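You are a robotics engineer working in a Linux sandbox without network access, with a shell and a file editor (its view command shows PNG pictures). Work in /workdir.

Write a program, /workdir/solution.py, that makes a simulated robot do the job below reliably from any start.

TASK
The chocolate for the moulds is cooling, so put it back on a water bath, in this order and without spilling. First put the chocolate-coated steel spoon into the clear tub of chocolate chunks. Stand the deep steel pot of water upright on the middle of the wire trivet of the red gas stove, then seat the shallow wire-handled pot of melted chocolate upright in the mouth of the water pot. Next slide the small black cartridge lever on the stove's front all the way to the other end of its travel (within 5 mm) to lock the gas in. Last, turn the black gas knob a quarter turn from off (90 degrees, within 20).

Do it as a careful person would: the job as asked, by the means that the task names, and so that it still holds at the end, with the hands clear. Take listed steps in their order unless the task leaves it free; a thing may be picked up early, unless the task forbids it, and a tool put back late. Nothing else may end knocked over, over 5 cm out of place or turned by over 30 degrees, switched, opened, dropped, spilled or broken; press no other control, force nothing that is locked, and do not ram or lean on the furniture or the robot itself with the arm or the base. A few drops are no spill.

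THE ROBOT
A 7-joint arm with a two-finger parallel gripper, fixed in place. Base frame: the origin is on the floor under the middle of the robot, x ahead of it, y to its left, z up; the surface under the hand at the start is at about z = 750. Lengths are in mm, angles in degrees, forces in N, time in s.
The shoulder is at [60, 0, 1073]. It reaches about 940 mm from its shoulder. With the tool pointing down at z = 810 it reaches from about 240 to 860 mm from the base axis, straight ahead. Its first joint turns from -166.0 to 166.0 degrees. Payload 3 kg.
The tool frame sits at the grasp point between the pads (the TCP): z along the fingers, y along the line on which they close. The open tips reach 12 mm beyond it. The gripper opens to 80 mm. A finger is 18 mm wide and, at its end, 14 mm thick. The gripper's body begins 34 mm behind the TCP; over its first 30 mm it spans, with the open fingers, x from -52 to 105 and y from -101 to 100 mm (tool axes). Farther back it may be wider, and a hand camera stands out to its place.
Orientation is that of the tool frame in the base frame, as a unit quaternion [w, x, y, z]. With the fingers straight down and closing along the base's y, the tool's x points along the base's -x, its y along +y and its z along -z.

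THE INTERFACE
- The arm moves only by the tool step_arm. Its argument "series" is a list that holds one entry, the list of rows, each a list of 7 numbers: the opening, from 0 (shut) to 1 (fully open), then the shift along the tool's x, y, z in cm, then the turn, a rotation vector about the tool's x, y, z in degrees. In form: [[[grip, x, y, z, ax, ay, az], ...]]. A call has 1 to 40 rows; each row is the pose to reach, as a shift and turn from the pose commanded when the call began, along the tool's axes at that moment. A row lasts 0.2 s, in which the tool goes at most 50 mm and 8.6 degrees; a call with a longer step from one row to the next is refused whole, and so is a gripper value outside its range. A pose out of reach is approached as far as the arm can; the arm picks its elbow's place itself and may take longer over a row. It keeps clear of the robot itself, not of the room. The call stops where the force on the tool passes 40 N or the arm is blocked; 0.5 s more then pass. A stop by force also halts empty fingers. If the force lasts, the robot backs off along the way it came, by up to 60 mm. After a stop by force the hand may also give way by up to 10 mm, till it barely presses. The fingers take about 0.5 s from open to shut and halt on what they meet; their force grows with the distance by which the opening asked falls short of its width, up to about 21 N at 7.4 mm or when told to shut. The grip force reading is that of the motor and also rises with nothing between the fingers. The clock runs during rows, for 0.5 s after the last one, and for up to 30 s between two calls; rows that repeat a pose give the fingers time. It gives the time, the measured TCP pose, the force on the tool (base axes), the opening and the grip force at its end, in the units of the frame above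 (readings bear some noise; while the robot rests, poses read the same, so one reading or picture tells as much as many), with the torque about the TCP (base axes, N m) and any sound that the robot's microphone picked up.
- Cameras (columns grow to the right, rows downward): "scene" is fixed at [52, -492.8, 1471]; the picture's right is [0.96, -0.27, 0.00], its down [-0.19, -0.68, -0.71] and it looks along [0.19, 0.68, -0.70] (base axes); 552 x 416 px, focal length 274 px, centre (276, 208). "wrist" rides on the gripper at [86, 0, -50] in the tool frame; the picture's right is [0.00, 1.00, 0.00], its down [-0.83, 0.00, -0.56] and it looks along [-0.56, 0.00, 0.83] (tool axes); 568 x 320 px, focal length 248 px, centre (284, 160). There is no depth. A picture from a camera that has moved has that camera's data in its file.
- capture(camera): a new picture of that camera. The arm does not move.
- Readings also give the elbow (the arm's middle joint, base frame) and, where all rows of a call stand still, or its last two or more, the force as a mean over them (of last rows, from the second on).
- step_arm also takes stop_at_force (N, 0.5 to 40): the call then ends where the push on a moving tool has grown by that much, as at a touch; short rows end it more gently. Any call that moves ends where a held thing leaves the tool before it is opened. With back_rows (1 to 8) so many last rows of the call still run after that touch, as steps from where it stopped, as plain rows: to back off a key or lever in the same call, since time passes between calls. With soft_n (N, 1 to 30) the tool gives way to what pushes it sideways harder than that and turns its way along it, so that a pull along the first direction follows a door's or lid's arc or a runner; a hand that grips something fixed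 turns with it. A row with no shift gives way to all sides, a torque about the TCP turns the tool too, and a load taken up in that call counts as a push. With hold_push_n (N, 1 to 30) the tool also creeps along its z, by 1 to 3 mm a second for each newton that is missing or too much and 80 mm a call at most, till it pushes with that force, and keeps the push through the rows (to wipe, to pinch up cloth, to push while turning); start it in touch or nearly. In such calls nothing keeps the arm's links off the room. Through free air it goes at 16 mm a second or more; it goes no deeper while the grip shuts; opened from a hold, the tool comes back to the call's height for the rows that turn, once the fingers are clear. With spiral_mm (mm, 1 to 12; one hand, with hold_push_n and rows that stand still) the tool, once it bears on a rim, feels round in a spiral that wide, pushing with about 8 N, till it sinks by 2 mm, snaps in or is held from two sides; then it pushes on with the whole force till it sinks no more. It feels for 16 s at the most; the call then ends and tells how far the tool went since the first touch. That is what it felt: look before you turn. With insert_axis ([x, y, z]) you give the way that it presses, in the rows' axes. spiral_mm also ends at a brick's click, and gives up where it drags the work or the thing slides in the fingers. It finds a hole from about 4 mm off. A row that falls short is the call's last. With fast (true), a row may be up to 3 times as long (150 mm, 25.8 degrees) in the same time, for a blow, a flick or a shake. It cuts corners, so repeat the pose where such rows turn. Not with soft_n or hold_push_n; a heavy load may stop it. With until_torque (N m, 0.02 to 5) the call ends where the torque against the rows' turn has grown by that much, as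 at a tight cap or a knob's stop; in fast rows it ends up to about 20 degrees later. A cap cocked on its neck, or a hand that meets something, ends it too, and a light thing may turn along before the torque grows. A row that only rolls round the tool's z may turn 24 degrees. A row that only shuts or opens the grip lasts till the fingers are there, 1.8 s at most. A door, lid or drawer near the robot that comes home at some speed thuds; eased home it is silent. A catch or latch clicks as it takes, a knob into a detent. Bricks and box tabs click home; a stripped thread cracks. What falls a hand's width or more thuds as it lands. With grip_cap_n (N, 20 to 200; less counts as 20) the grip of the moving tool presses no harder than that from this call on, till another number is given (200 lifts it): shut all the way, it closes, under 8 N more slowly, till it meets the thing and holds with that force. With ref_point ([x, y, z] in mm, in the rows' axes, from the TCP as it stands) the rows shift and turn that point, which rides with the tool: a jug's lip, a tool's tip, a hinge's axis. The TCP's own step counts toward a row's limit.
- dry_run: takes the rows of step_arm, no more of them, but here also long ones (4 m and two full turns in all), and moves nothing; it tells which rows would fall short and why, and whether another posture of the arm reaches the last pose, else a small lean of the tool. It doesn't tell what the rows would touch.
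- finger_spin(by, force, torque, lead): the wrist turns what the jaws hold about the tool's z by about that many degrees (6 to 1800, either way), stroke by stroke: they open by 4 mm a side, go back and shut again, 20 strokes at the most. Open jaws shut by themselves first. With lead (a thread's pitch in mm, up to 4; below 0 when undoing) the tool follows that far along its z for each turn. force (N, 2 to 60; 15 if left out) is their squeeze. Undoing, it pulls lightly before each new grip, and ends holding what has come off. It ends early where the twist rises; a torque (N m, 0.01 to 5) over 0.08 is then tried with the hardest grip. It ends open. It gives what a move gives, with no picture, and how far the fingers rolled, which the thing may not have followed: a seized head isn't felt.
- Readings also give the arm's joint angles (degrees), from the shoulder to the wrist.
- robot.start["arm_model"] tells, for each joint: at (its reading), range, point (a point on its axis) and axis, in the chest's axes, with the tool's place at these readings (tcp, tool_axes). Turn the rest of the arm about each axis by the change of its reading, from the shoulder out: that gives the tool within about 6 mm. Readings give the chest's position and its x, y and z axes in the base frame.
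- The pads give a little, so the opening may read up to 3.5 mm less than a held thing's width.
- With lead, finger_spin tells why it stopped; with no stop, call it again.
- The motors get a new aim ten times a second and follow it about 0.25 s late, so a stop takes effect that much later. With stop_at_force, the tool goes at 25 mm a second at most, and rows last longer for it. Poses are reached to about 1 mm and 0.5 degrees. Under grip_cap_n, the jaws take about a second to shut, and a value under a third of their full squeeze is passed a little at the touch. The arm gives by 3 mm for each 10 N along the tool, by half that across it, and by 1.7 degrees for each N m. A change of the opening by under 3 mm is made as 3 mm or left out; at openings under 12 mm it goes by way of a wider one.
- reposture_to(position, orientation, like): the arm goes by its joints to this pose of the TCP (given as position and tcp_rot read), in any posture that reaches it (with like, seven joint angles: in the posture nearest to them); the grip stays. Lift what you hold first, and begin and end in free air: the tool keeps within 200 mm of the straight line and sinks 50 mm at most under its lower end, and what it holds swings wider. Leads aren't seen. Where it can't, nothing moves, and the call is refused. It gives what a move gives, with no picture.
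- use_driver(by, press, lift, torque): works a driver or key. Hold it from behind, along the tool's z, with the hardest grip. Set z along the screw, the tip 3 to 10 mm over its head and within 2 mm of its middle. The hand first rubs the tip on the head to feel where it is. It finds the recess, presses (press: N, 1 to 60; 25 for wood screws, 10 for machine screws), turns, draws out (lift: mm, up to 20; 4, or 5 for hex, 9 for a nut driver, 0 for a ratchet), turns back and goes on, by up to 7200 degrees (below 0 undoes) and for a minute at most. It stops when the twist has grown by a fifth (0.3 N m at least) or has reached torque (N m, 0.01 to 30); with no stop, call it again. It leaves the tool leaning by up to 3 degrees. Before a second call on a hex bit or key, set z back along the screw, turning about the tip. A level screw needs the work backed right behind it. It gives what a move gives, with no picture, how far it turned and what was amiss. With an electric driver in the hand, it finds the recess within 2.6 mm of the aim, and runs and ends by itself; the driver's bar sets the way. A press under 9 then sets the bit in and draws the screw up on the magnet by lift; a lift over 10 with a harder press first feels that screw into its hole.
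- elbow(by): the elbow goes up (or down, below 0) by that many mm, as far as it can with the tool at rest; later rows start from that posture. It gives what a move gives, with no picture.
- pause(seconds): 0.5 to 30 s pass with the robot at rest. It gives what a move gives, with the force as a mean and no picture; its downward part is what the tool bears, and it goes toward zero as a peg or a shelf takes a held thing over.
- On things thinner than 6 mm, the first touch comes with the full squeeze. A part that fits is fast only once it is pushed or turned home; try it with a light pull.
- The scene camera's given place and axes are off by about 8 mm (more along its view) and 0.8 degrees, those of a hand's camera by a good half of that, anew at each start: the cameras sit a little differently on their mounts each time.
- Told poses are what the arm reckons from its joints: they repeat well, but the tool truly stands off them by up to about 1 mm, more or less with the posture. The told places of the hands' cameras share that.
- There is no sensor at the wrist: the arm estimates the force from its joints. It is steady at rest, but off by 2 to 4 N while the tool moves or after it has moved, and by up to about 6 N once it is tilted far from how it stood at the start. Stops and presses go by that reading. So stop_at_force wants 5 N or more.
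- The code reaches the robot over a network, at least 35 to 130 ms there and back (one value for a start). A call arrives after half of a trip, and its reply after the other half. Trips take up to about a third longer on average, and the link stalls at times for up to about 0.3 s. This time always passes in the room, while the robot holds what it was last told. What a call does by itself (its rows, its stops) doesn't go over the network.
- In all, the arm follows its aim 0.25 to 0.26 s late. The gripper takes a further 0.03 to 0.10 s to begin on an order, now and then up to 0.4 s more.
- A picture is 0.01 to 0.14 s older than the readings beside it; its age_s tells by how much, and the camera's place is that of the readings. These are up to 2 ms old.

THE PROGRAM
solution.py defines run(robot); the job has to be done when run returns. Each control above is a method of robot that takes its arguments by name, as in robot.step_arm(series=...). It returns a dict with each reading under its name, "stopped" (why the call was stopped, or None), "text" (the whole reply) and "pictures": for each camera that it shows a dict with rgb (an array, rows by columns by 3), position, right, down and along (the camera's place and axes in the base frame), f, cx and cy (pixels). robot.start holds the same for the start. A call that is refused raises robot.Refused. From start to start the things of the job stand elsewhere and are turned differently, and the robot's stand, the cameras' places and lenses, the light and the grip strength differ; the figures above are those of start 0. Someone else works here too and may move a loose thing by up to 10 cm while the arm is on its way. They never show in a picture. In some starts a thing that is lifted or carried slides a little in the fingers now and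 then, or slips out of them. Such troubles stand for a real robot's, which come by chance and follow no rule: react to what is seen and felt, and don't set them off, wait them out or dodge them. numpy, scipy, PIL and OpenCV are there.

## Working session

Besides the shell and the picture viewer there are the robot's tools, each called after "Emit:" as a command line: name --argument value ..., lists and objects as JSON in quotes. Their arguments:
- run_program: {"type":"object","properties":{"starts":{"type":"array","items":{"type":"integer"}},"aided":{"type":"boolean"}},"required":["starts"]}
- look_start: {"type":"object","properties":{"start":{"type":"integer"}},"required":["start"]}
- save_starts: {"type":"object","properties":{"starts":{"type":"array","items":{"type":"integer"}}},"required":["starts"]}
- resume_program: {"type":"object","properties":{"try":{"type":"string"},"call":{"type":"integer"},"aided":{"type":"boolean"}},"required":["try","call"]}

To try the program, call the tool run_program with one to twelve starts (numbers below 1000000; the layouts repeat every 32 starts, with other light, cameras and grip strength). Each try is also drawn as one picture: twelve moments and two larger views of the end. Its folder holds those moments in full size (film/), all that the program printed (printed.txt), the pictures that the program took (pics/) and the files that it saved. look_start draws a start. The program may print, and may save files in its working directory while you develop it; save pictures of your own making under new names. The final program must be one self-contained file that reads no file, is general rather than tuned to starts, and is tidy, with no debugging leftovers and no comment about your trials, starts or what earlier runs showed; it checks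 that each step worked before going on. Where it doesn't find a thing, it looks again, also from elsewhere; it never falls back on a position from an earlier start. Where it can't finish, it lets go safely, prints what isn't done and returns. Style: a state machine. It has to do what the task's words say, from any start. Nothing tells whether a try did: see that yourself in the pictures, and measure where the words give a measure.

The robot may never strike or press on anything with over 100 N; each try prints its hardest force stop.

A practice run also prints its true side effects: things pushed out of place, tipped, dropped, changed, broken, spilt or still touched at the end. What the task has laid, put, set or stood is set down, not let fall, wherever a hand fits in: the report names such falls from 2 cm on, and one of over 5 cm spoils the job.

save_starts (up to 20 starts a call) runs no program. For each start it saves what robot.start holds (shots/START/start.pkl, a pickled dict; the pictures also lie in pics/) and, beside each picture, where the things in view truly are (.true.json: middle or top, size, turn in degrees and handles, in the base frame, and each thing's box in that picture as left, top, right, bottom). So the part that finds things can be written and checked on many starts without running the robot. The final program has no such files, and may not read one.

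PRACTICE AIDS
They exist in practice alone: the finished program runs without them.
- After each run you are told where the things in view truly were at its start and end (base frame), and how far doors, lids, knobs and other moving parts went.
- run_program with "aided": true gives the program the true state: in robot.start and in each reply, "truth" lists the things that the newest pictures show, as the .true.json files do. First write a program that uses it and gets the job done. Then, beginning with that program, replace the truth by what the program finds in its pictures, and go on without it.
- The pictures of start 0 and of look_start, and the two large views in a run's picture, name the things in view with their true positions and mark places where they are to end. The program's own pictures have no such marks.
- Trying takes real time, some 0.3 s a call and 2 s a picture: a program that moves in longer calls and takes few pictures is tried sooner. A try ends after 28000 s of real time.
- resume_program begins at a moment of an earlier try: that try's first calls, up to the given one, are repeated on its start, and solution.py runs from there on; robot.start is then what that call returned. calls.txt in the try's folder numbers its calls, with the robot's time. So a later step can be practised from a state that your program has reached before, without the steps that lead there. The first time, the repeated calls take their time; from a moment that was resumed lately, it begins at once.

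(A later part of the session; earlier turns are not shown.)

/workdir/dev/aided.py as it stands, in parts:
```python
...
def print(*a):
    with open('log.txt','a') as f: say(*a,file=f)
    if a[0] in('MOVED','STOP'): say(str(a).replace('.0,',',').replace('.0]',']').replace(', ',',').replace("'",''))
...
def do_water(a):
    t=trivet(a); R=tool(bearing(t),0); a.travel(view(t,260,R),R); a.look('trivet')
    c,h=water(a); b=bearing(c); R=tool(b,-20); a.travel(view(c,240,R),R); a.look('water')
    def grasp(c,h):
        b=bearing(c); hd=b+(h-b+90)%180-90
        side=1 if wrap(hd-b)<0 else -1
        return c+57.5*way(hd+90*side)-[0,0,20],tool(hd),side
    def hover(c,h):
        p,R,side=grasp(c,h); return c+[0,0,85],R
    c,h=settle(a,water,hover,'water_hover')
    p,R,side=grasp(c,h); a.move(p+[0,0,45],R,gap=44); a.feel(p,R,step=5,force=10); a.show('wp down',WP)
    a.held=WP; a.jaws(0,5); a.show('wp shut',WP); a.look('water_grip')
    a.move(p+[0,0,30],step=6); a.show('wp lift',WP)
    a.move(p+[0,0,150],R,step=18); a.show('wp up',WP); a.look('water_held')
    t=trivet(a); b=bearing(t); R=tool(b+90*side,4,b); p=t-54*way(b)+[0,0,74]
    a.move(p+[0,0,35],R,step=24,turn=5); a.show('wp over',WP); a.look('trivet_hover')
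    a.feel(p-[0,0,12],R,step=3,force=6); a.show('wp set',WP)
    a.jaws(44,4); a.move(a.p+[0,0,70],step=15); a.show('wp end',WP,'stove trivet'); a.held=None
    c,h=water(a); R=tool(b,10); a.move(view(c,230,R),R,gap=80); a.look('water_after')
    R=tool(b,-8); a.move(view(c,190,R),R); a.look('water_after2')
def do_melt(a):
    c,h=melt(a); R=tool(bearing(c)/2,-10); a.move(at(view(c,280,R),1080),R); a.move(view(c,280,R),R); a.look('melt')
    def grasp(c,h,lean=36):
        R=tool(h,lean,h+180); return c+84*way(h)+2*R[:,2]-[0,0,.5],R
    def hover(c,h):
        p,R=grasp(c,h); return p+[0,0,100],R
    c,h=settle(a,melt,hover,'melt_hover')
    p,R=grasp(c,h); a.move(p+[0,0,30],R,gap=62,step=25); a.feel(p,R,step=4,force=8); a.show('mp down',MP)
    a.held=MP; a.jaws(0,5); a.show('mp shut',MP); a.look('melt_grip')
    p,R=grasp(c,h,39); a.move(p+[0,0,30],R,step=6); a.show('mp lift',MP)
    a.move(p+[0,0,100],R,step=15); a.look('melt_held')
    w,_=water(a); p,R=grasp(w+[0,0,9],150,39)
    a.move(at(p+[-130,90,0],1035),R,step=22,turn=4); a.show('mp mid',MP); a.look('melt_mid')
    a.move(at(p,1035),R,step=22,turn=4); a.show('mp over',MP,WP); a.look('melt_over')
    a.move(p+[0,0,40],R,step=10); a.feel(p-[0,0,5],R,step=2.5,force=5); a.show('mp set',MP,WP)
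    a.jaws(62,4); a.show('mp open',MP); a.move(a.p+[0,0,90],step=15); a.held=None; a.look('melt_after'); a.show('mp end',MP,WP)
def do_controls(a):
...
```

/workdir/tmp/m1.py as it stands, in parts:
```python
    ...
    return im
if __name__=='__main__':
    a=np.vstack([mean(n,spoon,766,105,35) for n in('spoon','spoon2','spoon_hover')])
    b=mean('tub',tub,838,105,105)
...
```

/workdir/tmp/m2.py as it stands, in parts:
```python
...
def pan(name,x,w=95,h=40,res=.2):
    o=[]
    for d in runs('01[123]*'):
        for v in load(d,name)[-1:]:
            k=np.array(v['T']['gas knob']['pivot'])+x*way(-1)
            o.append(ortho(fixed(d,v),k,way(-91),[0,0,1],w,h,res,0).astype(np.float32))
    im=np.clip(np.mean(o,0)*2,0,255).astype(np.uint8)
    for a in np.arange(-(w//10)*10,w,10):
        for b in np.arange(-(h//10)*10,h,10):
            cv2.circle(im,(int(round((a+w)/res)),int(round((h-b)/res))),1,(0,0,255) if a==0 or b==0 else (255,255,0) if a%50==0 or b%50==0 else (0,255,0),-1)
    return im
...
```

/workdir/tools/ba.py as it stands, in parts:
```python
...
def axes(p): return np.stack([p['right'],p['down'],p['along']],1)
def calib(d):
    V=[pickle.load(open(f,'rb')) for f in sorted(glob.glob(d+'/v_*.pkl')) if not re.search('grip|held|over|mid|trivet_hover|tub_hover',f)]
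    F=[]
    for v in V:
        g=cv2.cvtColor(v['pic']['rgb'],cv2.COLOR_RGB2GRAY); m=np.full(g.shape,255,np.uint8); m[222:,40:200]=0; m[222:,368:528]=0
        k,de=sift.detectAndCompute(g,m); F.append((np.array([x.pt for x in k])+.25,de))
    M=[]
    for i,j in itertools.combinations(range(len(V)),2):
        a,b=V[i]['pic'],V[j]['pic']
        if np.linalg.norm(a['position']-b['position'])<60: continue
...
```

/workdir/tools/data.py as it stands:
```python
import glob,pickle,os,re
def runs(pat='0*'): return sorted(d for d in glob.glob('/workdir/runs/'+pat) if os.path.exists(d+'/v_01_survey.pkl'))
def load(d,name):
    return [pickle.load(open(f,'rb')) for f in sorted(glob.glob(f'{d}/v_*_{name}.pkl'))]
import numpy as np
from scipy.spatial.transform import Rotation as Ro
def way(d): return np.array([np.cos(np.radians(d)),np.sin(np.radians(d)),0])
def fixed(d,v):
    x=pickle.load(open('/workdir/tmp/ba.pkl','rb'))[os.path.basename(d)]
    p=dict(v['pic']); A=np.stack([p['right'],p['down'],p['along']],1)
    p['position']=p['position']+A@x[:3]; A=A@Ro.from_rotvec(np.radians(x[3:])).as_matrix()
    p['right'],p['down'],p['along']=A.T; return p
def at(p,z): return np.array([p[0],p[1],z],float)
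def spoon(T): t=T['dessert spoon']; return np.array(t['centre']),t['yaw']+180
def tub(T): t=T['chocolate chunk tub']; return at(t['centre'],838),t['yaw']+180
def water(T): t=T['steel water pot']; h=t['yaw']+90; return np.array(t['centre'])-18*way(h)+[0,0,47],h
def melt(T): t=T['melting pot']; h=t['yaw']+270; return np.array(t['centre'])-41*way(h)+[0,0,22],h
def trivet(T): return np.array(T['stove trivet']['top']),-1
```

View /workdir/tmp/a.png

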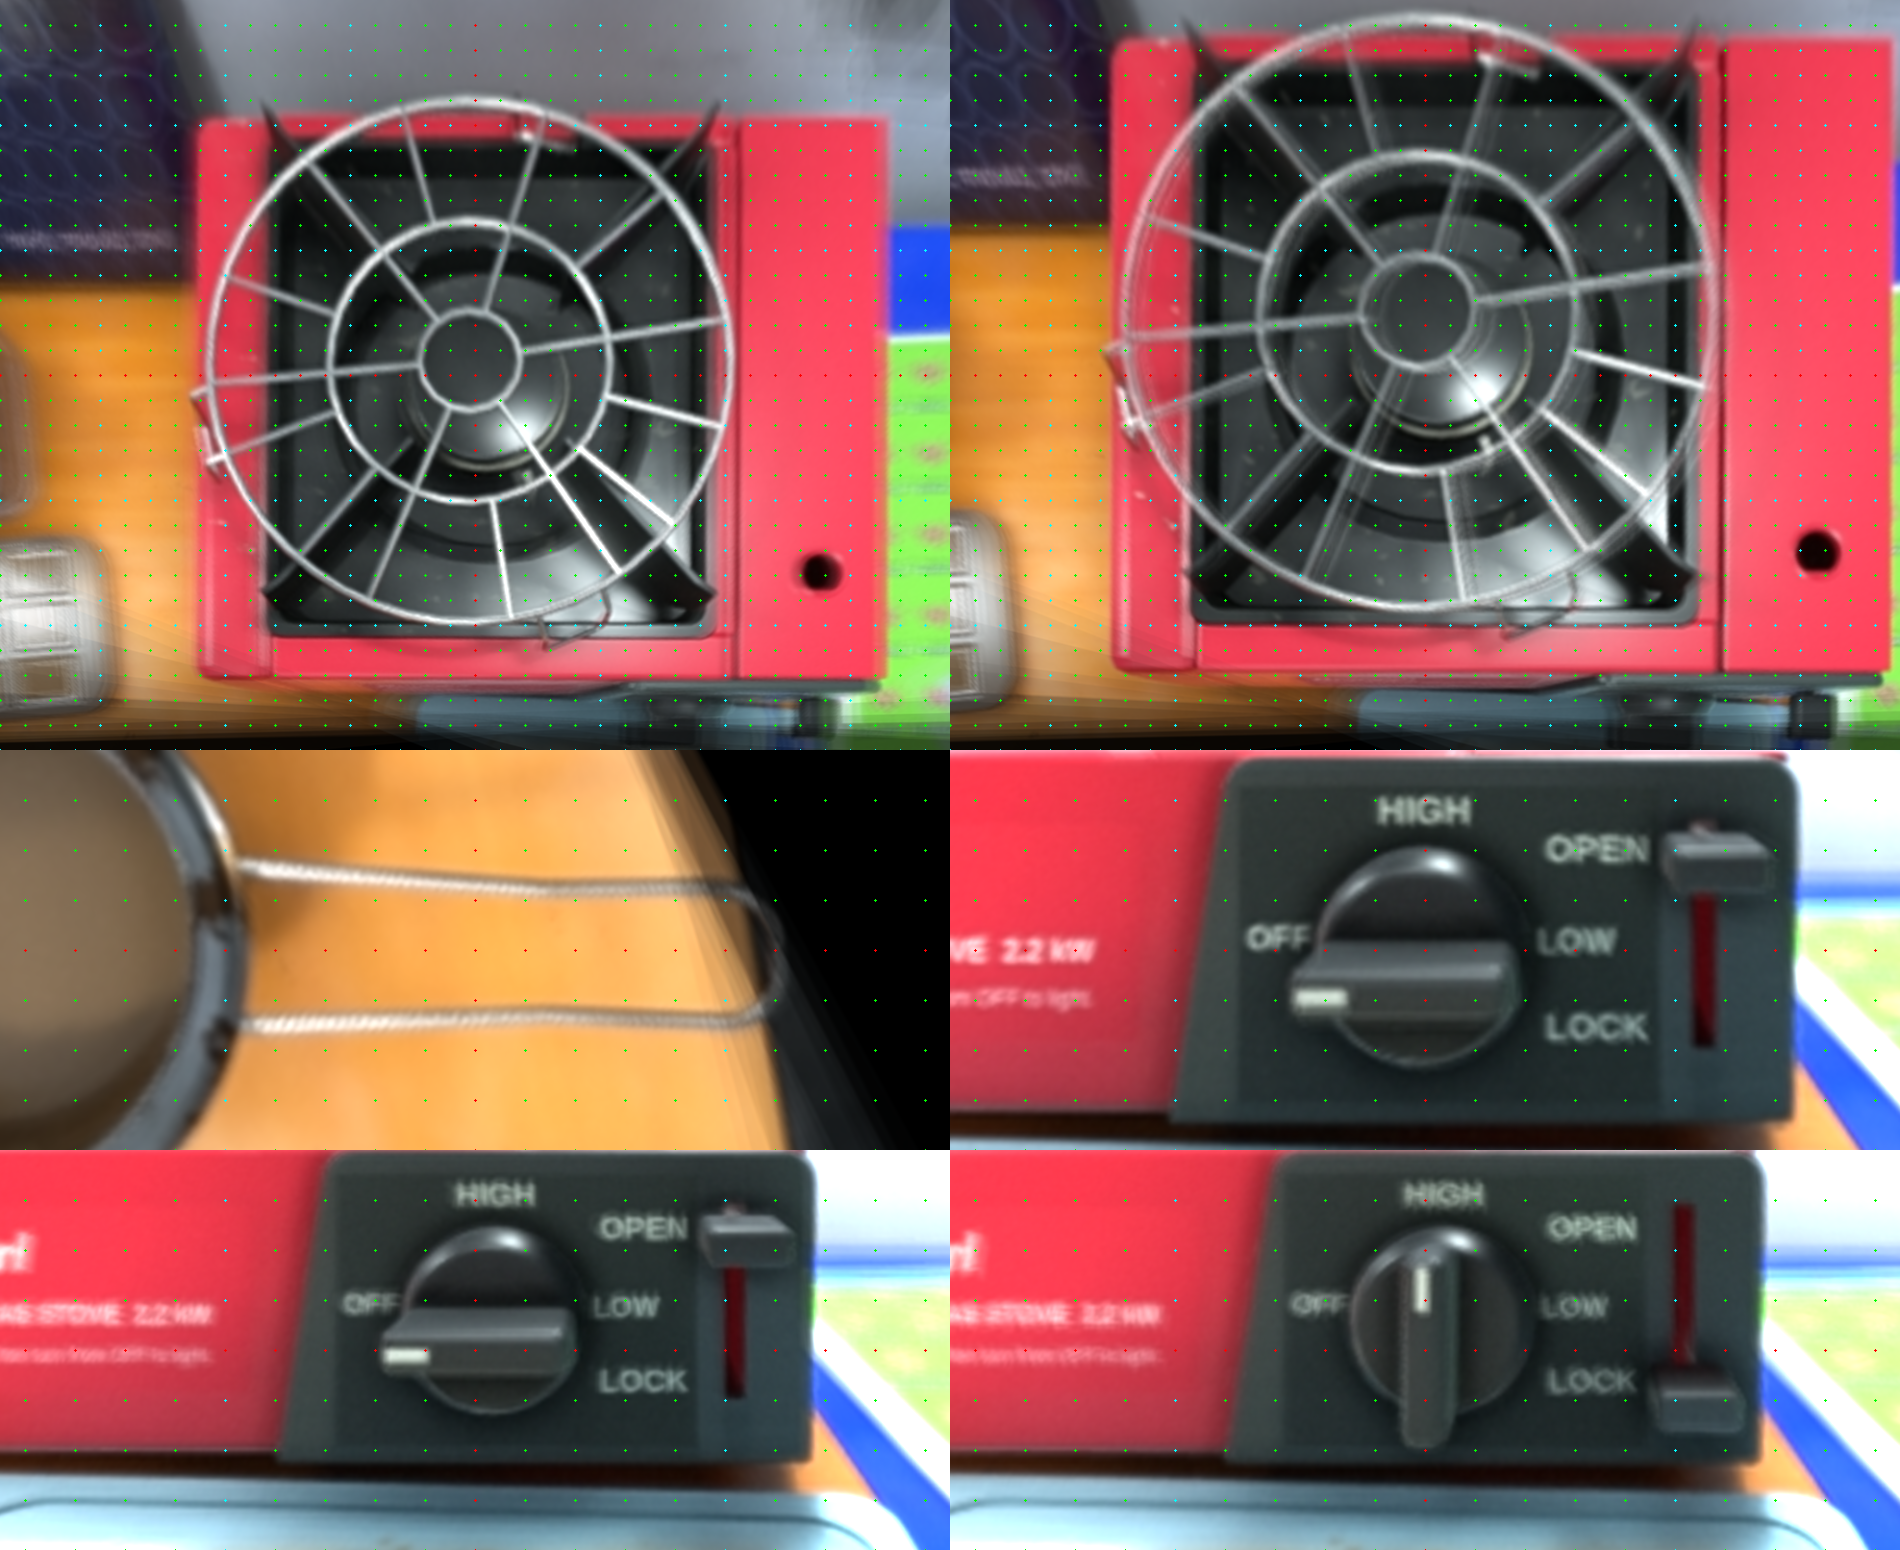

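```bash
cd /workdir && mkdir -p src && cat > src/a_head.py <<'E'
"""Put the melted chocolate back on its water bath.

A state machine lays the spoon in the tub, stands the water pot on the trivet,
seats the melting pot in it, locks the cartridge and turns the gas knob.  Things
are found by matching their outlines in wrist pictures that are flattened onto
the plane of each outline.  Lengths are in mm, angles in degrees, forces in N.
"""
from collections import namedtuple

import cv2
import numpy as np
from scipy.optimize import minimize
from scipy.spatial.transform import Rotation

X, Y, Z = np.eye(3)
TABLE = 750.0
SHOULDER = np.array([60.0, 0.0, 1073.0])
CAMERA = np.array([86.0, 0.0, -50.0])  # the wrist camera, in the tool frame
CAMERA_AXES = np.array([[0, 1, 0], [-0.8269, 0, -0.5625], [-0.5625, 0, 0.8269]])


# ---------------------------------------------------------------- geometry

def way(angle):
    """The level unit vector at this angle from the base's x."""
    return np.array([np.cos(np.radians(angle)), np.sin(np.radians(angle)), 0.0])


def wrap(angle):
    return (angle + 180) % 360 - 180


def at(point, z):
    return np.array([point[0], point[1], z], float)


def apart(a, b):
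    """The level distance between two points."""
    return np.hypot(a[0] - b[0], a[1] - b[1])


def bearing(point):
    return np.degrees(np.arctan2(point[1] - SHOULDER[1], point[0] - SHOULDER[0]))


def turn(axis, angle):
    return Rotation.from_rotvec(axis * np.radians(angle)).as_matrix()


def tool(heading, lean=0.0, toward=None):
    """Fingers down with the camera looking along heading, then tipped by lean."""
    toward = heading if toward is None else toward
    return turn(way(toward - 90), lean) @ turn(Z, heading) @ np.diag([-1.0, 1.0, -1.0])


E
cat > src/b_vision.py <<'E'
# ------------------------------------------------------------------ shapes
# Points in a thing's own plane are complex numbers.

def path(*corners):
    """Points about 1 mm apart on the line through the corners."""
    corners = np.array(corners, complex)
    along = np.r_[0, np.cumsum(abs(np.diff(corners)))]
    return np.interp(np.linspace(0, along[-1], int(along[-1]) + 2), along, corners)


def ring(radius):
    return radius * np.exp(2j * np.pi * np.linspace(0, 1, int(2 * np.pi * radius)))


def rounded_box(half, radius):
    arc = np.exp(0.5j * np.pi * np.linspace(0, 1, 12))
    quarter = half - radius * (1 + 1j) + radius * arc
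    side = np.r_[quarter, -quarter[::-1].conj()]
    return path(*side, *-side, side[0])


def mirrored(*lines):
    return [*lines, *(line.conj() for line in lines)]


def wires(*lines):
    """Both edges of 3.4 mm wires along these lines."""
    return [line + side * np.gradient(line) / abs(np.gradient(line))
            for line in lines for side in (1.7j, -1.7j)]


def brown(r, g, b):
    return (r - b > 0.06) & (r - b < 0.34) & (r - g < 0.2) & (r > g)


def grey(r, g, b):
    return (r - b < 0.05) & (b - r < 0.12)


def red(r, g, b):
    return (r - g > 0.24) & (g - b < 0.08) & (r > b)


class Shape:
    """An outline, a patch of known colour, and the score that counts as a match."""

    def __init__(self, name, lines, height, enough, yaws=(0,), colour=None, patch=()):
        self.name, self.height, self.enough = name, height, enough
        self.yaws, self.colour, self.patch = np.array(yaws), colour, np.array(patch)
        self.points = np.concatenate(lines)
        tangents = np.concatenate([np.gradient(line) for line in lines])
        self.edges = -(tangents / abs(tangents)) ** 2  # normals, with their angle doubled
        self.size = abs(self.points).max()


ANY_YAW = range(-180, 180, 4)
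SPOON = Shape(
    "spoon",
    [*mirrored(path(-86, -81 + 5j, -72 + 6.5j, -45 + 5j, -15 + 3.3j, 5 + 2.6j, 31 + 3j)),
     60 + ring(18.5) + 9 * ring(18.5).real / 18.5],
    TABLE + 16, 0.3, ANY_YAW, brown, 60 + ring(13))
TUB = Shape(
    "tub", [rounded_box(94.5 + 69j, 27), rounded_box(89.5 + 63j, 22)],
    TABLE + 87, 0.3, range(0, 180, 4), brown, ring(25))
WATER_POT = Shape(
    "water pot", [ring(64.3), ring(56.5)], TABLE + 94, 0.25, colour=grey, patch=ring(40))
STRAP = Shape("water pot's handle", mirrored(path(66 + 7j, 84 + 7j)), TABLE + 94, 0.1, ANY_YAW)
MELTING_POT = Shape(
    "melting pot",
    [ring(64.5), ring(52.5),
     *wires(*mirrored(path(66 + 16j, 122 + 12.5j, 160 + 13j), path(-66 + 14j, -90 + 14j)))],
    TABLE + 56, 0.3, ANY_YAW, brown, ring(40))
TRIVET = Shape("trivet", wires(ring(20), ring(56), ring(104.5)), TABLE + 113, 0.25)
STOVE = Shape(  # about the middle of its top, x pointing to its back
    "stove",
    [path(-127 + 156j, -127 - 156j, 127 - 156j, 127 + 156j, -127 + 156j),
     path(-127 - 89j, 127 - 89j), path(-108 + 115j, -108 - 72j), -79 - 125j + ring(9)],
    TABLE + 84, 0.25, range(-60, 61, 3), red,
    np.r_[path(-100 - 105j, 110 - 105j), path(-110 + 142j, 110 + 142j)])
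PANEL = Shape(  # about the knob's axis, as seen from the front
    "control panel",
    [path(-51 - 34j, -39.5 + 33j), path(-30 + 38j, 68 + 38j), path(74 + 30j, 74 - 34j),
     path(-50 - 34j, 72 - 34j), path(53.3 + 22j, 53.3 - 19j), path(58.3 + 22j, 58.3 - 19j)],
    TABLE + 48, 0.25)

Found = namedtuple("Found", "place yaw score")


# ------------------------------------------------------------------ vision

def project(picture, points):
    """Pixel indices of points that are given in the camera's own axes."""
    depth = np.maximum(points[..., 2:], 1.0)
    pixels = points[..., :2] / depth * picture["f"] + [picture["cx"], picture["cy"]] - 0.5
    return pixels.astype(np.float32)


def sample(image, pixels):
    return cv2.remap(image, np.atleast_2d(pixels[..., 0]), np.atleast_2d(pixels[..., 1]),
                     cv2.INTER_LINEAR)


class Mount:
    """The wrist camera's true place and colour cast, told by its view of the open fingers."""

    PAD_EDGES = (  # from, to, and the way to the brighter side
        ((9, 48.6, 8), (9, 48.7, -5), (0, 1, 0)), ((8, 47.6, -6), (-8, 48.1, -5.4), (0, 1, 0)),
        ((9, 47.5, 9.1), (9, 41.5, 9.1), (0, 0, 1)), ((-9, 47, -5.4), (-9, 41.5, -5.4), (-1, 0, 0)))

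    def __init__(self, pictures):
        self.picture = pictures[0]
        mean = np.mean([picture["rgb"] for picture in pictures], 0).astype(np.float32)
        tone = np.log(mean.mean(2) + 20)
        edge = np.concatenate([np.linspace(a, b, 12) for a, b, _ in self.PAD_EDGES])
        outward = np.repeat([0.5 * np.array(side) for _, _, side in self.PAD_EDGES], 12, 0)
        light, dark = (np.r_[p, p * [1, -1, 1]] for p in (edge + outward, edge - outward))

        def misfit(shift, image):
            step = sample(image, self.pixels(light, shift)) - sample(image, self.pixels(dark, shift))
            return -np.tanh(step).mean(-1)

        shifts = np.mgrid[-14:15, -14:15, -21:22:3].reshape(3, -1, 1).transpose(1, 2, 0)
        rough = shifts[misfit(shifts, cv2.GaussianBlur(tone, (0, 0), 2)).argmin(), 0]
        sharp = cv2.GaussianBlur(tone, (0, 0), 1)
        fit = minimize(lambda shift: misfit(shift, sharp)[0], rough, method="Nelder-Mead",
                       options={"initial_simplex": rough + np.r_[[[0, 0, 0]], np.eye(3)]})
        self.shift, self.contrast = fit.x, -fit.fun
        plates = np.array([(9, y, z) for y in (-51, 51) for z in range(-4, 8)])
        white = sample(mean, self.pixels(plates, self.shift))[0].mean(0)
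        self.gain = np.float32(white.mean() / white * [0.93, 1.02, 1.05])

    def pixels(self, points, shift):
        return project(self.picture, (points - CAMERA) @ CAMERA_AXES.T - shift)

    def free(self, gap):
        """A mask of the pixels that the fingers leave free."""
        mask = np.ones(self.picture["rgb"].shape[:2], np.float32)
        for side in (1, -1):
            for block in (((-1, 11), (15, 11), (-1, -7), (15, -7)),
                          ((6, -5), (17, -5), (16, -36), (30, -36))):
                corners = [(x, side * (gap / 2 + y), z) for x in (-11, 11) for y, z in block]
                outline = self.pixels(np.array(corners), self.shift).astype(np.int32)
                cv2.fillConvexPoly(mask, cv2.convexHull(outline), 0)
        return mask


class View:
    """A wrist picture, corrected for the camera's mount."""

    def __init__(self, picture, gap, mount):
        self.picture = picture
        self.axes = np.array([picture["right"], picture["down"], picture["along"]])
        self.eye = picture["position"] + mount.shift @ self.axes
        self.rgb = picture["rgb"] * mount.gain
        self.free = mount.free(gap)

    def colours(self, points):
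        """The colours seen at points of the room, and which of the points are in sight."""
        pixels = project(self.picture, (points - self.eye) @ self.axes.T)
        return sample(self.rgb, pixels), sample(self.free, pixels) > 0.99


def hues(rgb):
    return np.moveaxis(rgb / (rgb.sum(-1, keepdims=True) + 20), -1, 0)


def edge_field(rgb):
    """Edge normals with doubled angles; their length is near 1 on any clear edge."""
    tone = cv2.GaussianBlur(np.log(rgb + 25), (0, 0), 0.8)
    slope = np.gradient(tone, axis=1) + 1j * np.gradient(tone, axis=0)
    field = (slope ** 2).mean(2)
    return field / (cv2.dilate(abs(field), np.ones((3, 3))) + 0.025 ** 2)


def correlate(field, points, weights, margin):
    """The mean of field times weights at the points, for every shift within the margin."""
    stencil = np.zeros((2 * margin + 1,) * 2, np.complex64)
    cells = tuple(np.round(part).astype(int) + margin for part in (points.imag, points.real))
    np.add.at(stencil, cells, weights / len(points))
    pairs = (np.dstack([a.real, a.imag]).astype(np.float32) for a in (field, stencil))
    return cv2.matchTemplate(*pairs, cv2.TM_CCORR)


def match(views, shape, origin, reach, yaws, cell, plane=(X, Y)):
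    """The best pose of the shape within reach of the origin, on a grid with this cell."""
    margin, span = int(shape.size / cell) + 2, int(reach / cell)
    steps = np.arange(-span - margin, span + margin + 1) * cell
    grid = origin + steps[None, :, None] * plane[0] + steps[:, None, None] * plane[1]
    edges, tint, count = 0, 0, 0
    for view in views:
        rgb, seen = view.colours(grid)
        seen = cv2.erode(seen.astype(np.uint8), np.ones((5, 5)))
        edges, count = edges + seen * edge_field(rgb), count + seen
        if shape.colour:
            tint = tint + seen * shape.colour(*hues(cv2.blur(rgb, (3, 3))))
    edges, tint = edges / np.maximum(count, 1), tint / np.maximum(count, 1)
    best = Found(origin, 0.0, 0.0)
    for yaw in yaws:
        spin = np.exp(1j * np.radians(yaw))
        score = correlate(edges, shape.points * spin / cell, shape.edges * spin ** 2, margin)
        if shape.colour:
            score *= np.minimum(2 * correlate(tint, shape.patch * spin / cell, 1, margin), 1)
        row, column = np.unravel_index(score.argmax(), score.shape)
        if score[row, column] > best.score:
            best = Found(grid[row + margin, column + margin], float(yaw), score[row, column])
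    return best


def find(views, shape, near, reach):
    """Search roughly, then finely, at the height of near.  None if nothing fits."""
    rough = match(views, shape, near, reach, shape.yaws, 2.5)
    yaws = rough.yaw + np.arange(-4, 4.1, 0.5) if len(shape.yaws) > 1 else shape.yaws
    fine = match(views, shape, rough.place, 6, yaws, 1.0)
    return fine if fine.score >= shape.enough else None


E
cat > tools/ev.py <<'E'
import sys,time; sys.path.insert(0,'/workdir/tools')
import data as D, pickle, os, numpy as np
exec(open('/workdir/src/a_head.py').read()+open('/workdir/src/b_vision.py').read())
BA=pickle.load(open('/workdir/tmp/ba.pkl','rb'))
_m={}
def mount(d):
    if d not in _m: _m[d]=Mount([v['pic'] for v in D.load(d,'survey')])
    return _m[d]
def views(d,*names): return [View(v['pic'],v['gap'],mount(d)) for n in names for v in D.load(d,n)]
def T(d,name): return D.load(d,name)[-1]['T']
def melt(T): c,h=D.melt(T); return c+2.5*way(h),h
def stove(T): return at(np.array(T['stove trivet']['top'])+8*way(-1)-31*way(89),834),-1
def trivet(T): return np.array(T['stove trivet']['top'])+[5.5,1.5,-2],0
TR={SPOON:D.spoon,TUB:D.tub,WATER_POT:D.water,MELTING_POT:melt,STOVE:stove,TRIVET:trivet}
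E
cat > tmp/t1.py <<'E'
exec(open('tools/ev.py').read())
E=[]
for d in D.runs():
    t=time.time(); m=mount(d); x=BA[os.path.basename(d)]
    f=np.array([0,40,95.]); eq=x[:3]+np.cross(np.radians(x[3:]),f)
    E.append(m.shift-eq); print(d[-9:],m.shift.round(1),(m.shift-eq).round(1),'%.2f'%m.contrast,m.gain.round(2),'%.1fs'%(time.time()-t))
print(np.mean(E,0),np.std(E,0))
v=views(d,'spoon')[0]; cv2.imwrite('tmp/a.png',(v.rgb*(0.5+0.5*v.free[...,None]))[:,:,::-1])
E
python3 tmp/t1.py
```

```text
11_start0 [0.3 2.9 0. ] [-0.3  0.2 -0.3] 0.34 [1.03 1.01 0.96] 0.1s
12_start1 [1.3 3.6 0.1] [0.  0.5 0.8] 0.36 [0.99 1.   1.01] 0.0s
12_start2 [ 1.7  1.9 -1.4] [ 0.  -0.3 -0.5] 0.36 [1.07 1.   0.95] 0.0s
12_start3 [ 3.7 -0.4 -2.8] [-1.2  0.9 -0.7] 0.35 [1.02 0.99 0.99] 0.0s
12_start4 [4.7 3.6 3.5] [-1.2 -0.2 -0.2] 0.33 [1.05 1.   0.96] 0.0s
12_start5 [-2.5  0.8 -9.8] [-1.1 -0.3 -0.2] 0.32 [1.03 1.01 0.97] 0.0s
12_start6 [-1.2  1.3  2.4] [-0.1  0.4 -0.3] 0.35 [1.01 1.01 0.98] 0.0s
12_start7 [3.7 4.  6.2] [-0.4 -0.2 -0.3] 0.36 [0.98 1.   1.01] 0.0s
12_start8 [ 0.6 -1.4  0.7] [-1.1 -0.1  0.4] 0.33 [1.02 1.02 0.97] 0.0s
start1018 [-4.9  3.3 -4.7] [ 0.2  0.4 -1.9] 0.32 [0.97 1.01 1.02] 0.0s
_start109 [3.5 0.6 6.2] [0.1 0.6 0.4] 0.37 [1.01 1.01 0.98] 0.0s
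start1119 [ 1.9 -3.6  0.8] [0.1 0.6 0. ] 0.31 [1.02 1.01 0.97] 0.0s
start1220 [0.7 0.7 6.6] [-0.4  0.3  0.6] 0.33 [0.97 1.01 1.02] 0.0s
_start210 [-2.9  2.6  8.8] [-0.2  0.8 -0.5] 0.28 [0.97 1.   1.03] 0.0s
_start311 [ 3.5  4.  11.6] [-0.6 -0.3  0. ] 0.40 [0.97 0.99 1.04] 0.0s
_start412 [3.  5.2 2.2] [-0.4  0.1  0.5] 0.35 [1.02 1.01 0.97] 0.0s
_start513 [4.1 2.6 3.2] [-0.2  0.5 -0.1] 0.33 [1.02 1.   0.98] 0.0s
_start614 [-1.3 -3.7  4.5] [-0.4  0.5 -0.2] 0.33 [1. 1. 1.] 0.0s
_start715 [-2.8 -2.8  6.6] [-0.1  1.1 -1.1] 0.32 [0.99 1.01 1.  ] 0.0s
_start816 [-0.8 -0.6  5.3] [ 0.1  0.6 -0. ] 0.42 [1. 1. 1.] 0.0s
_start917 [ 0.2 -2.1 -3.3] [-0.7 -0.5 -0. ] 0.33 [1. 1. 1.] 0.0s
[-0.37573753  0.26405944 -0.18468259] [0.43656706 0.43346349 0.57591623][ WARN:0@0.957] global loadsave.cpp:1063 imwrite_ Unsupported depth image for selected encoder is fallbacked to CV_8U.
```

```bash
cd /workdir && cat > tmp/t2.py <<'E'
exec(open('tools/ev.py').read())
def report(tag,L):
    L=np.array(L); print(f'{tag:26s} n{len(L)} mean',L[:,:3].mean(0).round(1),'sd',L[:,:3].std(0).round(1),'max',abs(L[:,:3]-np.median(L[:,:3],0)).max(0).round(1),'score %.2f..%.2f'%(L[:,3].min(),L[:,3].max()),'%.1fs'%L[:,4].mean(),flush=True)
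def test(shape,names,reach,pat='01[123]*',near=None,dz=0):
    L=[]; e=shape.enough; shape.enough=0
    for d in D.runs(pat):
        if '311' in d and not set(names)&{'survey','spoon','tub','tub_hover','spoon2','spoon_hover'}: continue
        c,h=TR[shape](T(d,names[-1])); t=time.time()
        f=find(views(d,*names),shape,at(c+[7.3,-11.6,0] if near is None else near,shape.height+dz),reach)
        dy=wrap(f.yaw-h) if len(shape.yaws)>1 else 0
        if shape is TUB: dy=(dy+90)%180-90
        L.append([*(f.place-c)[:2],dy,f.score,time.time()-t])
        if apart(f.place,c)>8 or abs(dy)>5: print('  BAD',d[-9:],np.round(L[-1],2))
    report(shape.name+' '+'+'.join(names),L); shape.enough=e
if __name__=='__main__':
    for s,n in((SPOON,'spoon'),(SPOON,'spoon_hover'),(TUB,'tub'),(TUB,'tub_hover'),(WATER_POT,'water'),(WATER_POT,'water_hover'),(MELTING_POT,'melt'),(MELTING_POT,'melt_hover'),(TRIVET,'trivet'),(STOVE,'trivet')):
        test(s,[n],130)
    test(SPOON,['spoon2'],130,'013*')
    for n in('water_after','water_after2'): test(WATER_POT,[n],130,'013*',dz=115)
    test(MELTING_POT,['melt_after'],130,dz=163)
    for s in(SPOON,TUB,WATER_POT,MELTING_POT,TRIVET,STOVE): test(s,['survey'],650,'013*',near=[600,0])
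E
time python3 tmp/t2.py
```

```text
  BAD 11_start0 [ 28.8  -89.1    3.5    0.36   0.5 ]
  BAD 12_start1 [ 26.8  -89.1    2.5    0.34   0.43]
  BAD 12_start4 [-89.2  119.4    0.5    0.42   0.44]
  BAD 12_start5 [-89.2  121.4    0.5    0.44   0.47]
  BAD 12_start8 [-87.7  116.9    0.5    0.38   0.42]
  BAD start1018 [-91.7  111.9    1.5    0.37   0.43]
  BAD _start210 [-88.2  112.4    0.5    0.42   0.41]
  BAD _start311 [ 25.3  -90.1   -0.5    0.34   0.43]
  BAD _start412 [ 27.3  -88.1    3.5    0.32   0.44]
  BAD _start513 [ 27.3  -88.1    4.5    0.34   0.42]
  BAD _start614 [-89.2  124.4    0.5    0.41   0.42]
  BAD _start917 [  32.3  -102.6    -3.5     0.34    0.46]
spoon spoon                n21 mean [-16.4   7.2   0.8] sd [47.2 79.4  1.8] max [ 95.  125.5   4.5] score 0.32..0.44 0.4s
  BAD 12_start1 [ 45.3  -15.1  149.     0.34   0.39]
  BAD 12_start8 [ 0.8  13.9   1.    0.43  0.4 ]
  BAD _start311 [ 56.3   19.4  157.     0.32   0.42]
spoon spoon_hover          n21 mean [ 5.3 -1.2 15.7] sd [14.9  6.6 44.6] max [ 55.5  22.  155.5] score 0.32..0.57 0.4s
tub tub                    n21 mean [ 0.8  0.2 -0.2] sd [1.3 1.  0.6] max [2.5 2.5 1.5] score 0.58..0.77 0.3s
tub tub_hover              n21 mean [ 0.1  0.3 -0.1] sd [0.6 1.2 0.6] max [1.  4.  1.5] score 0.47..0.64 0.3s
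water pot water            n20 mean [ 0.2 -0.2  0. ] sd [1.  0.8 0. ] max [2.5 1.5 0. ] score 0.53..0.71 0.0s
water pot water_hover      n20 mean [0.2 0.  0. ] sd [1.2 0.8 0. ] max [2.5 1.5 0. ] score 0.50..0.73 0.0s
melting pot melt           n20 mean [ 1.2  0.6 -0. ] sd [1.3 0.8 0.3] max [2.8 1.5 0.5] score 0.51..0.58 0.7s
  BAD 12_start1 [-1.2   0.9  94.    0.39  0.68]
  BAD 12_start3 [-2.000e-01 -1.000e-01  1.105e+02  4.300e-01  6.600e-01]
  BAD 12_start5 [ 1.3  -0.1  94.5   0.41  0.65]
  BAD 12_start6 [ -0.2   -1.1  109.5    0.4    0.65]
  BAD 12_start7 [  1.3   -1.1  109.     0.44   0.65]
  BAD 12_start8 [-0.2   2.4  96.    0.4   0.64]
  BAD _start109 [-1.2   0.9  95.    0.4   0.64]
  BAD start1220 [-0.2  -0.1  94.    0.41  0.64]
  BAD _start210 [-0.2  -0.1  94.    0.39  0.63]
  BAD _start412 [-1.20e+00 -1.00e-01  1.09e+02  4.10e-01  6.60e-01]
  BAD _start513 [ 1.3  -0.1  94.5   0.42  0.64]
  BAD _start614 [-1.2   0.9  95.    0.44  0.65]
  BAD _start715 [-0.2   0.9  94.5   0.41  0.64]
melting pot melt_hover     n20 mean [-0.2  0.5 64.7] sd [ 1.1  1.  47.4] max [ 2.5  3.  94.2] score 0.39..0.56 0.6s
trivet trivet              n20 mean [1.  0.4 0. ] sd [1.1 0.9 0. ] max [2.5 2.  0. ] score 0.53..0.68 0.0s
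stove trivet               n20 mean [ 1.6 -0.7 -0.2] sd [1.4 1.6 0.5] max [3.5 3.3 1.2] score 0.52..0.62 0.5s
  BAD start1018 [ -88.7   100.9  -175.5     0.38    0.4 ]
  BAD _start109 [ -82.7    99.9  -174.5     0.34    0.4 ]
  BAD start1119 [ -86.7   102.4  -176.5     0.42    0.4 ]
  BAD _start210 [ -83.2   101.4  -175.5     0.36    0.4 ]
  BAD _start412 [-86.7  113.9   -0.5    0.35   0.41]
  BAD _start513 [ -88.7   104.4  -176.5     0.41    0.41]
  BAD _start614 [ -81.7   100.4  -174.5     0.32    0.42]
  BAD _start715 [ -86.2   103.4  -176.5     0.39    0.41]
  BAD _start816 [ -86.2   103.4  -176.5     0.41    0.41]
  BAD _start917 [ -86.2   101.4  -176.5     0.41    0.41]
spoon spoon2               n12 mean [ -71.2   86.2 -132.3] sd [32.5 38.1 75.3] max [ 87.5 100.  175. ] score 0.32..0.52 0.4s
water pot water_after      n11 mean [0.8 0.3 0. ] sd [1.2 1.  0. ] max [2.5 2.5 0. ] score 0.55..0.65 0.0s
water pot water_after2     n11 mean [ 0.9 -0.1  0. ] sd [1.2 0.9 0. ] max [2.  1.5 0. ] score 0.51..0.69 0.0s
melting pot melt_after     n20 mean [ 0.2  0.4 -0.1] sd [0.8 1.2 0.4] max [1.5 3.5 1. ] score 0.39..0.45 0.7s
  BAD start1018 [ 2.145e+02  5.965e+02 -9.100e+01  4.300e-01  3.720e+00]
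  BAD _start109 [ 1.770e+02  5.925e+02 -9.350e+01  4.100e-01  3.640e+00]
  BAD start1119 [8.150e+01 5.985e+02 8.950e+01 4.400e-01 3.610e+00]
  BAD start1220 [ 2.155e+02 -6.345e+02 -3.500e+00  4.400e-01  3.620e+00]
  BAD _start210 [ 2.135e+02 -6.150e+02 -3.500e+00  3.900e-01  3.690e+00]
  BAD _start311 [ 2.245e+02 -6.485e+02  1.790e+02  4.100e-01  3.700e+00]
  BAD _start412 [ 2.220e+02 -6.225e+02 -1.000e+00  3.800e-01  3.550e+00]
  BAD _start513 [ 3.115e+02  4.910e+02 -1.795e+02  3.100e-01  3.610e+00]
  BAD _start614 [ 2.14e+02 -6.24e+02  5.00e-01  3.80e-01  3.72e+00]
  BAD _start715 [ 2.260e+02 -6.505e+02 -1.755e+02  3.600e-01  3.630e+00]
  BAD _start816 [ 1.820e+02  5.935e+02 -9.350e+01  3.600e-01  3.650e+00]
  BAD _start917 [ 2.260e+02 -6.450e+02 -1.785e+02  4.400e-01  3.700e+00]
spoon survey               n12 mean [ 209.  -130.7  -45.9] sd [ 49.7 596.6 106.3] max [ 133.5 1217.2  226.2] score 0.31..0.44 3.7s
tub survey                 n12 mean [-0.2  0.3 -0.3] sd [3.4 1.  0.4] max [7.2 1.8 0.8] score 0.51..0.58 2.5s
water pot survey           n12 mean [ 0.5 -0.2  0. ] sd [1.3 1.2 0. ] max [3.7 2.  0. ] score 0.41..0.54 0.2s
melting pot survey         n12 mean [ 0.3 -0.4 -1.2] sd [2.9 1.3 1. ] max [7.2 3.  2.5] score 0.33..0.41 3.3s
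trivet survey              n12 mean [1.8 0.4 0. ] sd [2.1 1.3 0. ] max [5.5 4.  0. ] score 0.39..0.50 0.2s
stove survey               n12 mean [ 2.6  0.4 -0.1] sd [2.6 3.  0.3] max [4.2 5.8 0.5] score 0.41..0.56 1.9s
real	3m47.031s
user	3m47.542s
sys	0m0.818s
```

```bash
cd /workdir && cat > tmp/t3.py <<'E'
exec(open('tools/ev.py').read())
rows=[]
for d in D.runs('013*')[:8]:
    row=[]
    for n,i in(('survey',3),('spoon',0),('spoon2',0),('spoon_hover',0)):
        v=views(d,n)[i]; c,h=D.spoon(T(d,n)); c[2]=766
        u=np.arange(-110,125,1.); w=np.arange(-32,50,1.)
        g=c+u[None,:,None]*way(h)+w[:,None,None]*way(h+90)
        rgb,seen=v.colours(g); f=edge_field(rgb)
        hsv=np.dstack([(np.angle(f)/2/np.pi%1)*180,np.full(f.shape,255),np.clip(abs(f),0,1)*255]).astype(np.uint8)
        im=np.clip(rgb,0,255).astype(np.uint8)[:,:,::-1]
        if len(rows)>=6: im=np.vstack([im,cv2.cvtColor(hsv,cv2.COLOR_HSV2BGR)])
        row.append(im)
    rows.append(np.hstack(row))
cv2.imwrite('tmp/a.png',cv2.resize(np.vstack(rows),None,fx=2,fy=2,interpolation=cv2.INTER_CUBIC))
E
python3 tmp/t3.py
```

```text
(no output)
```

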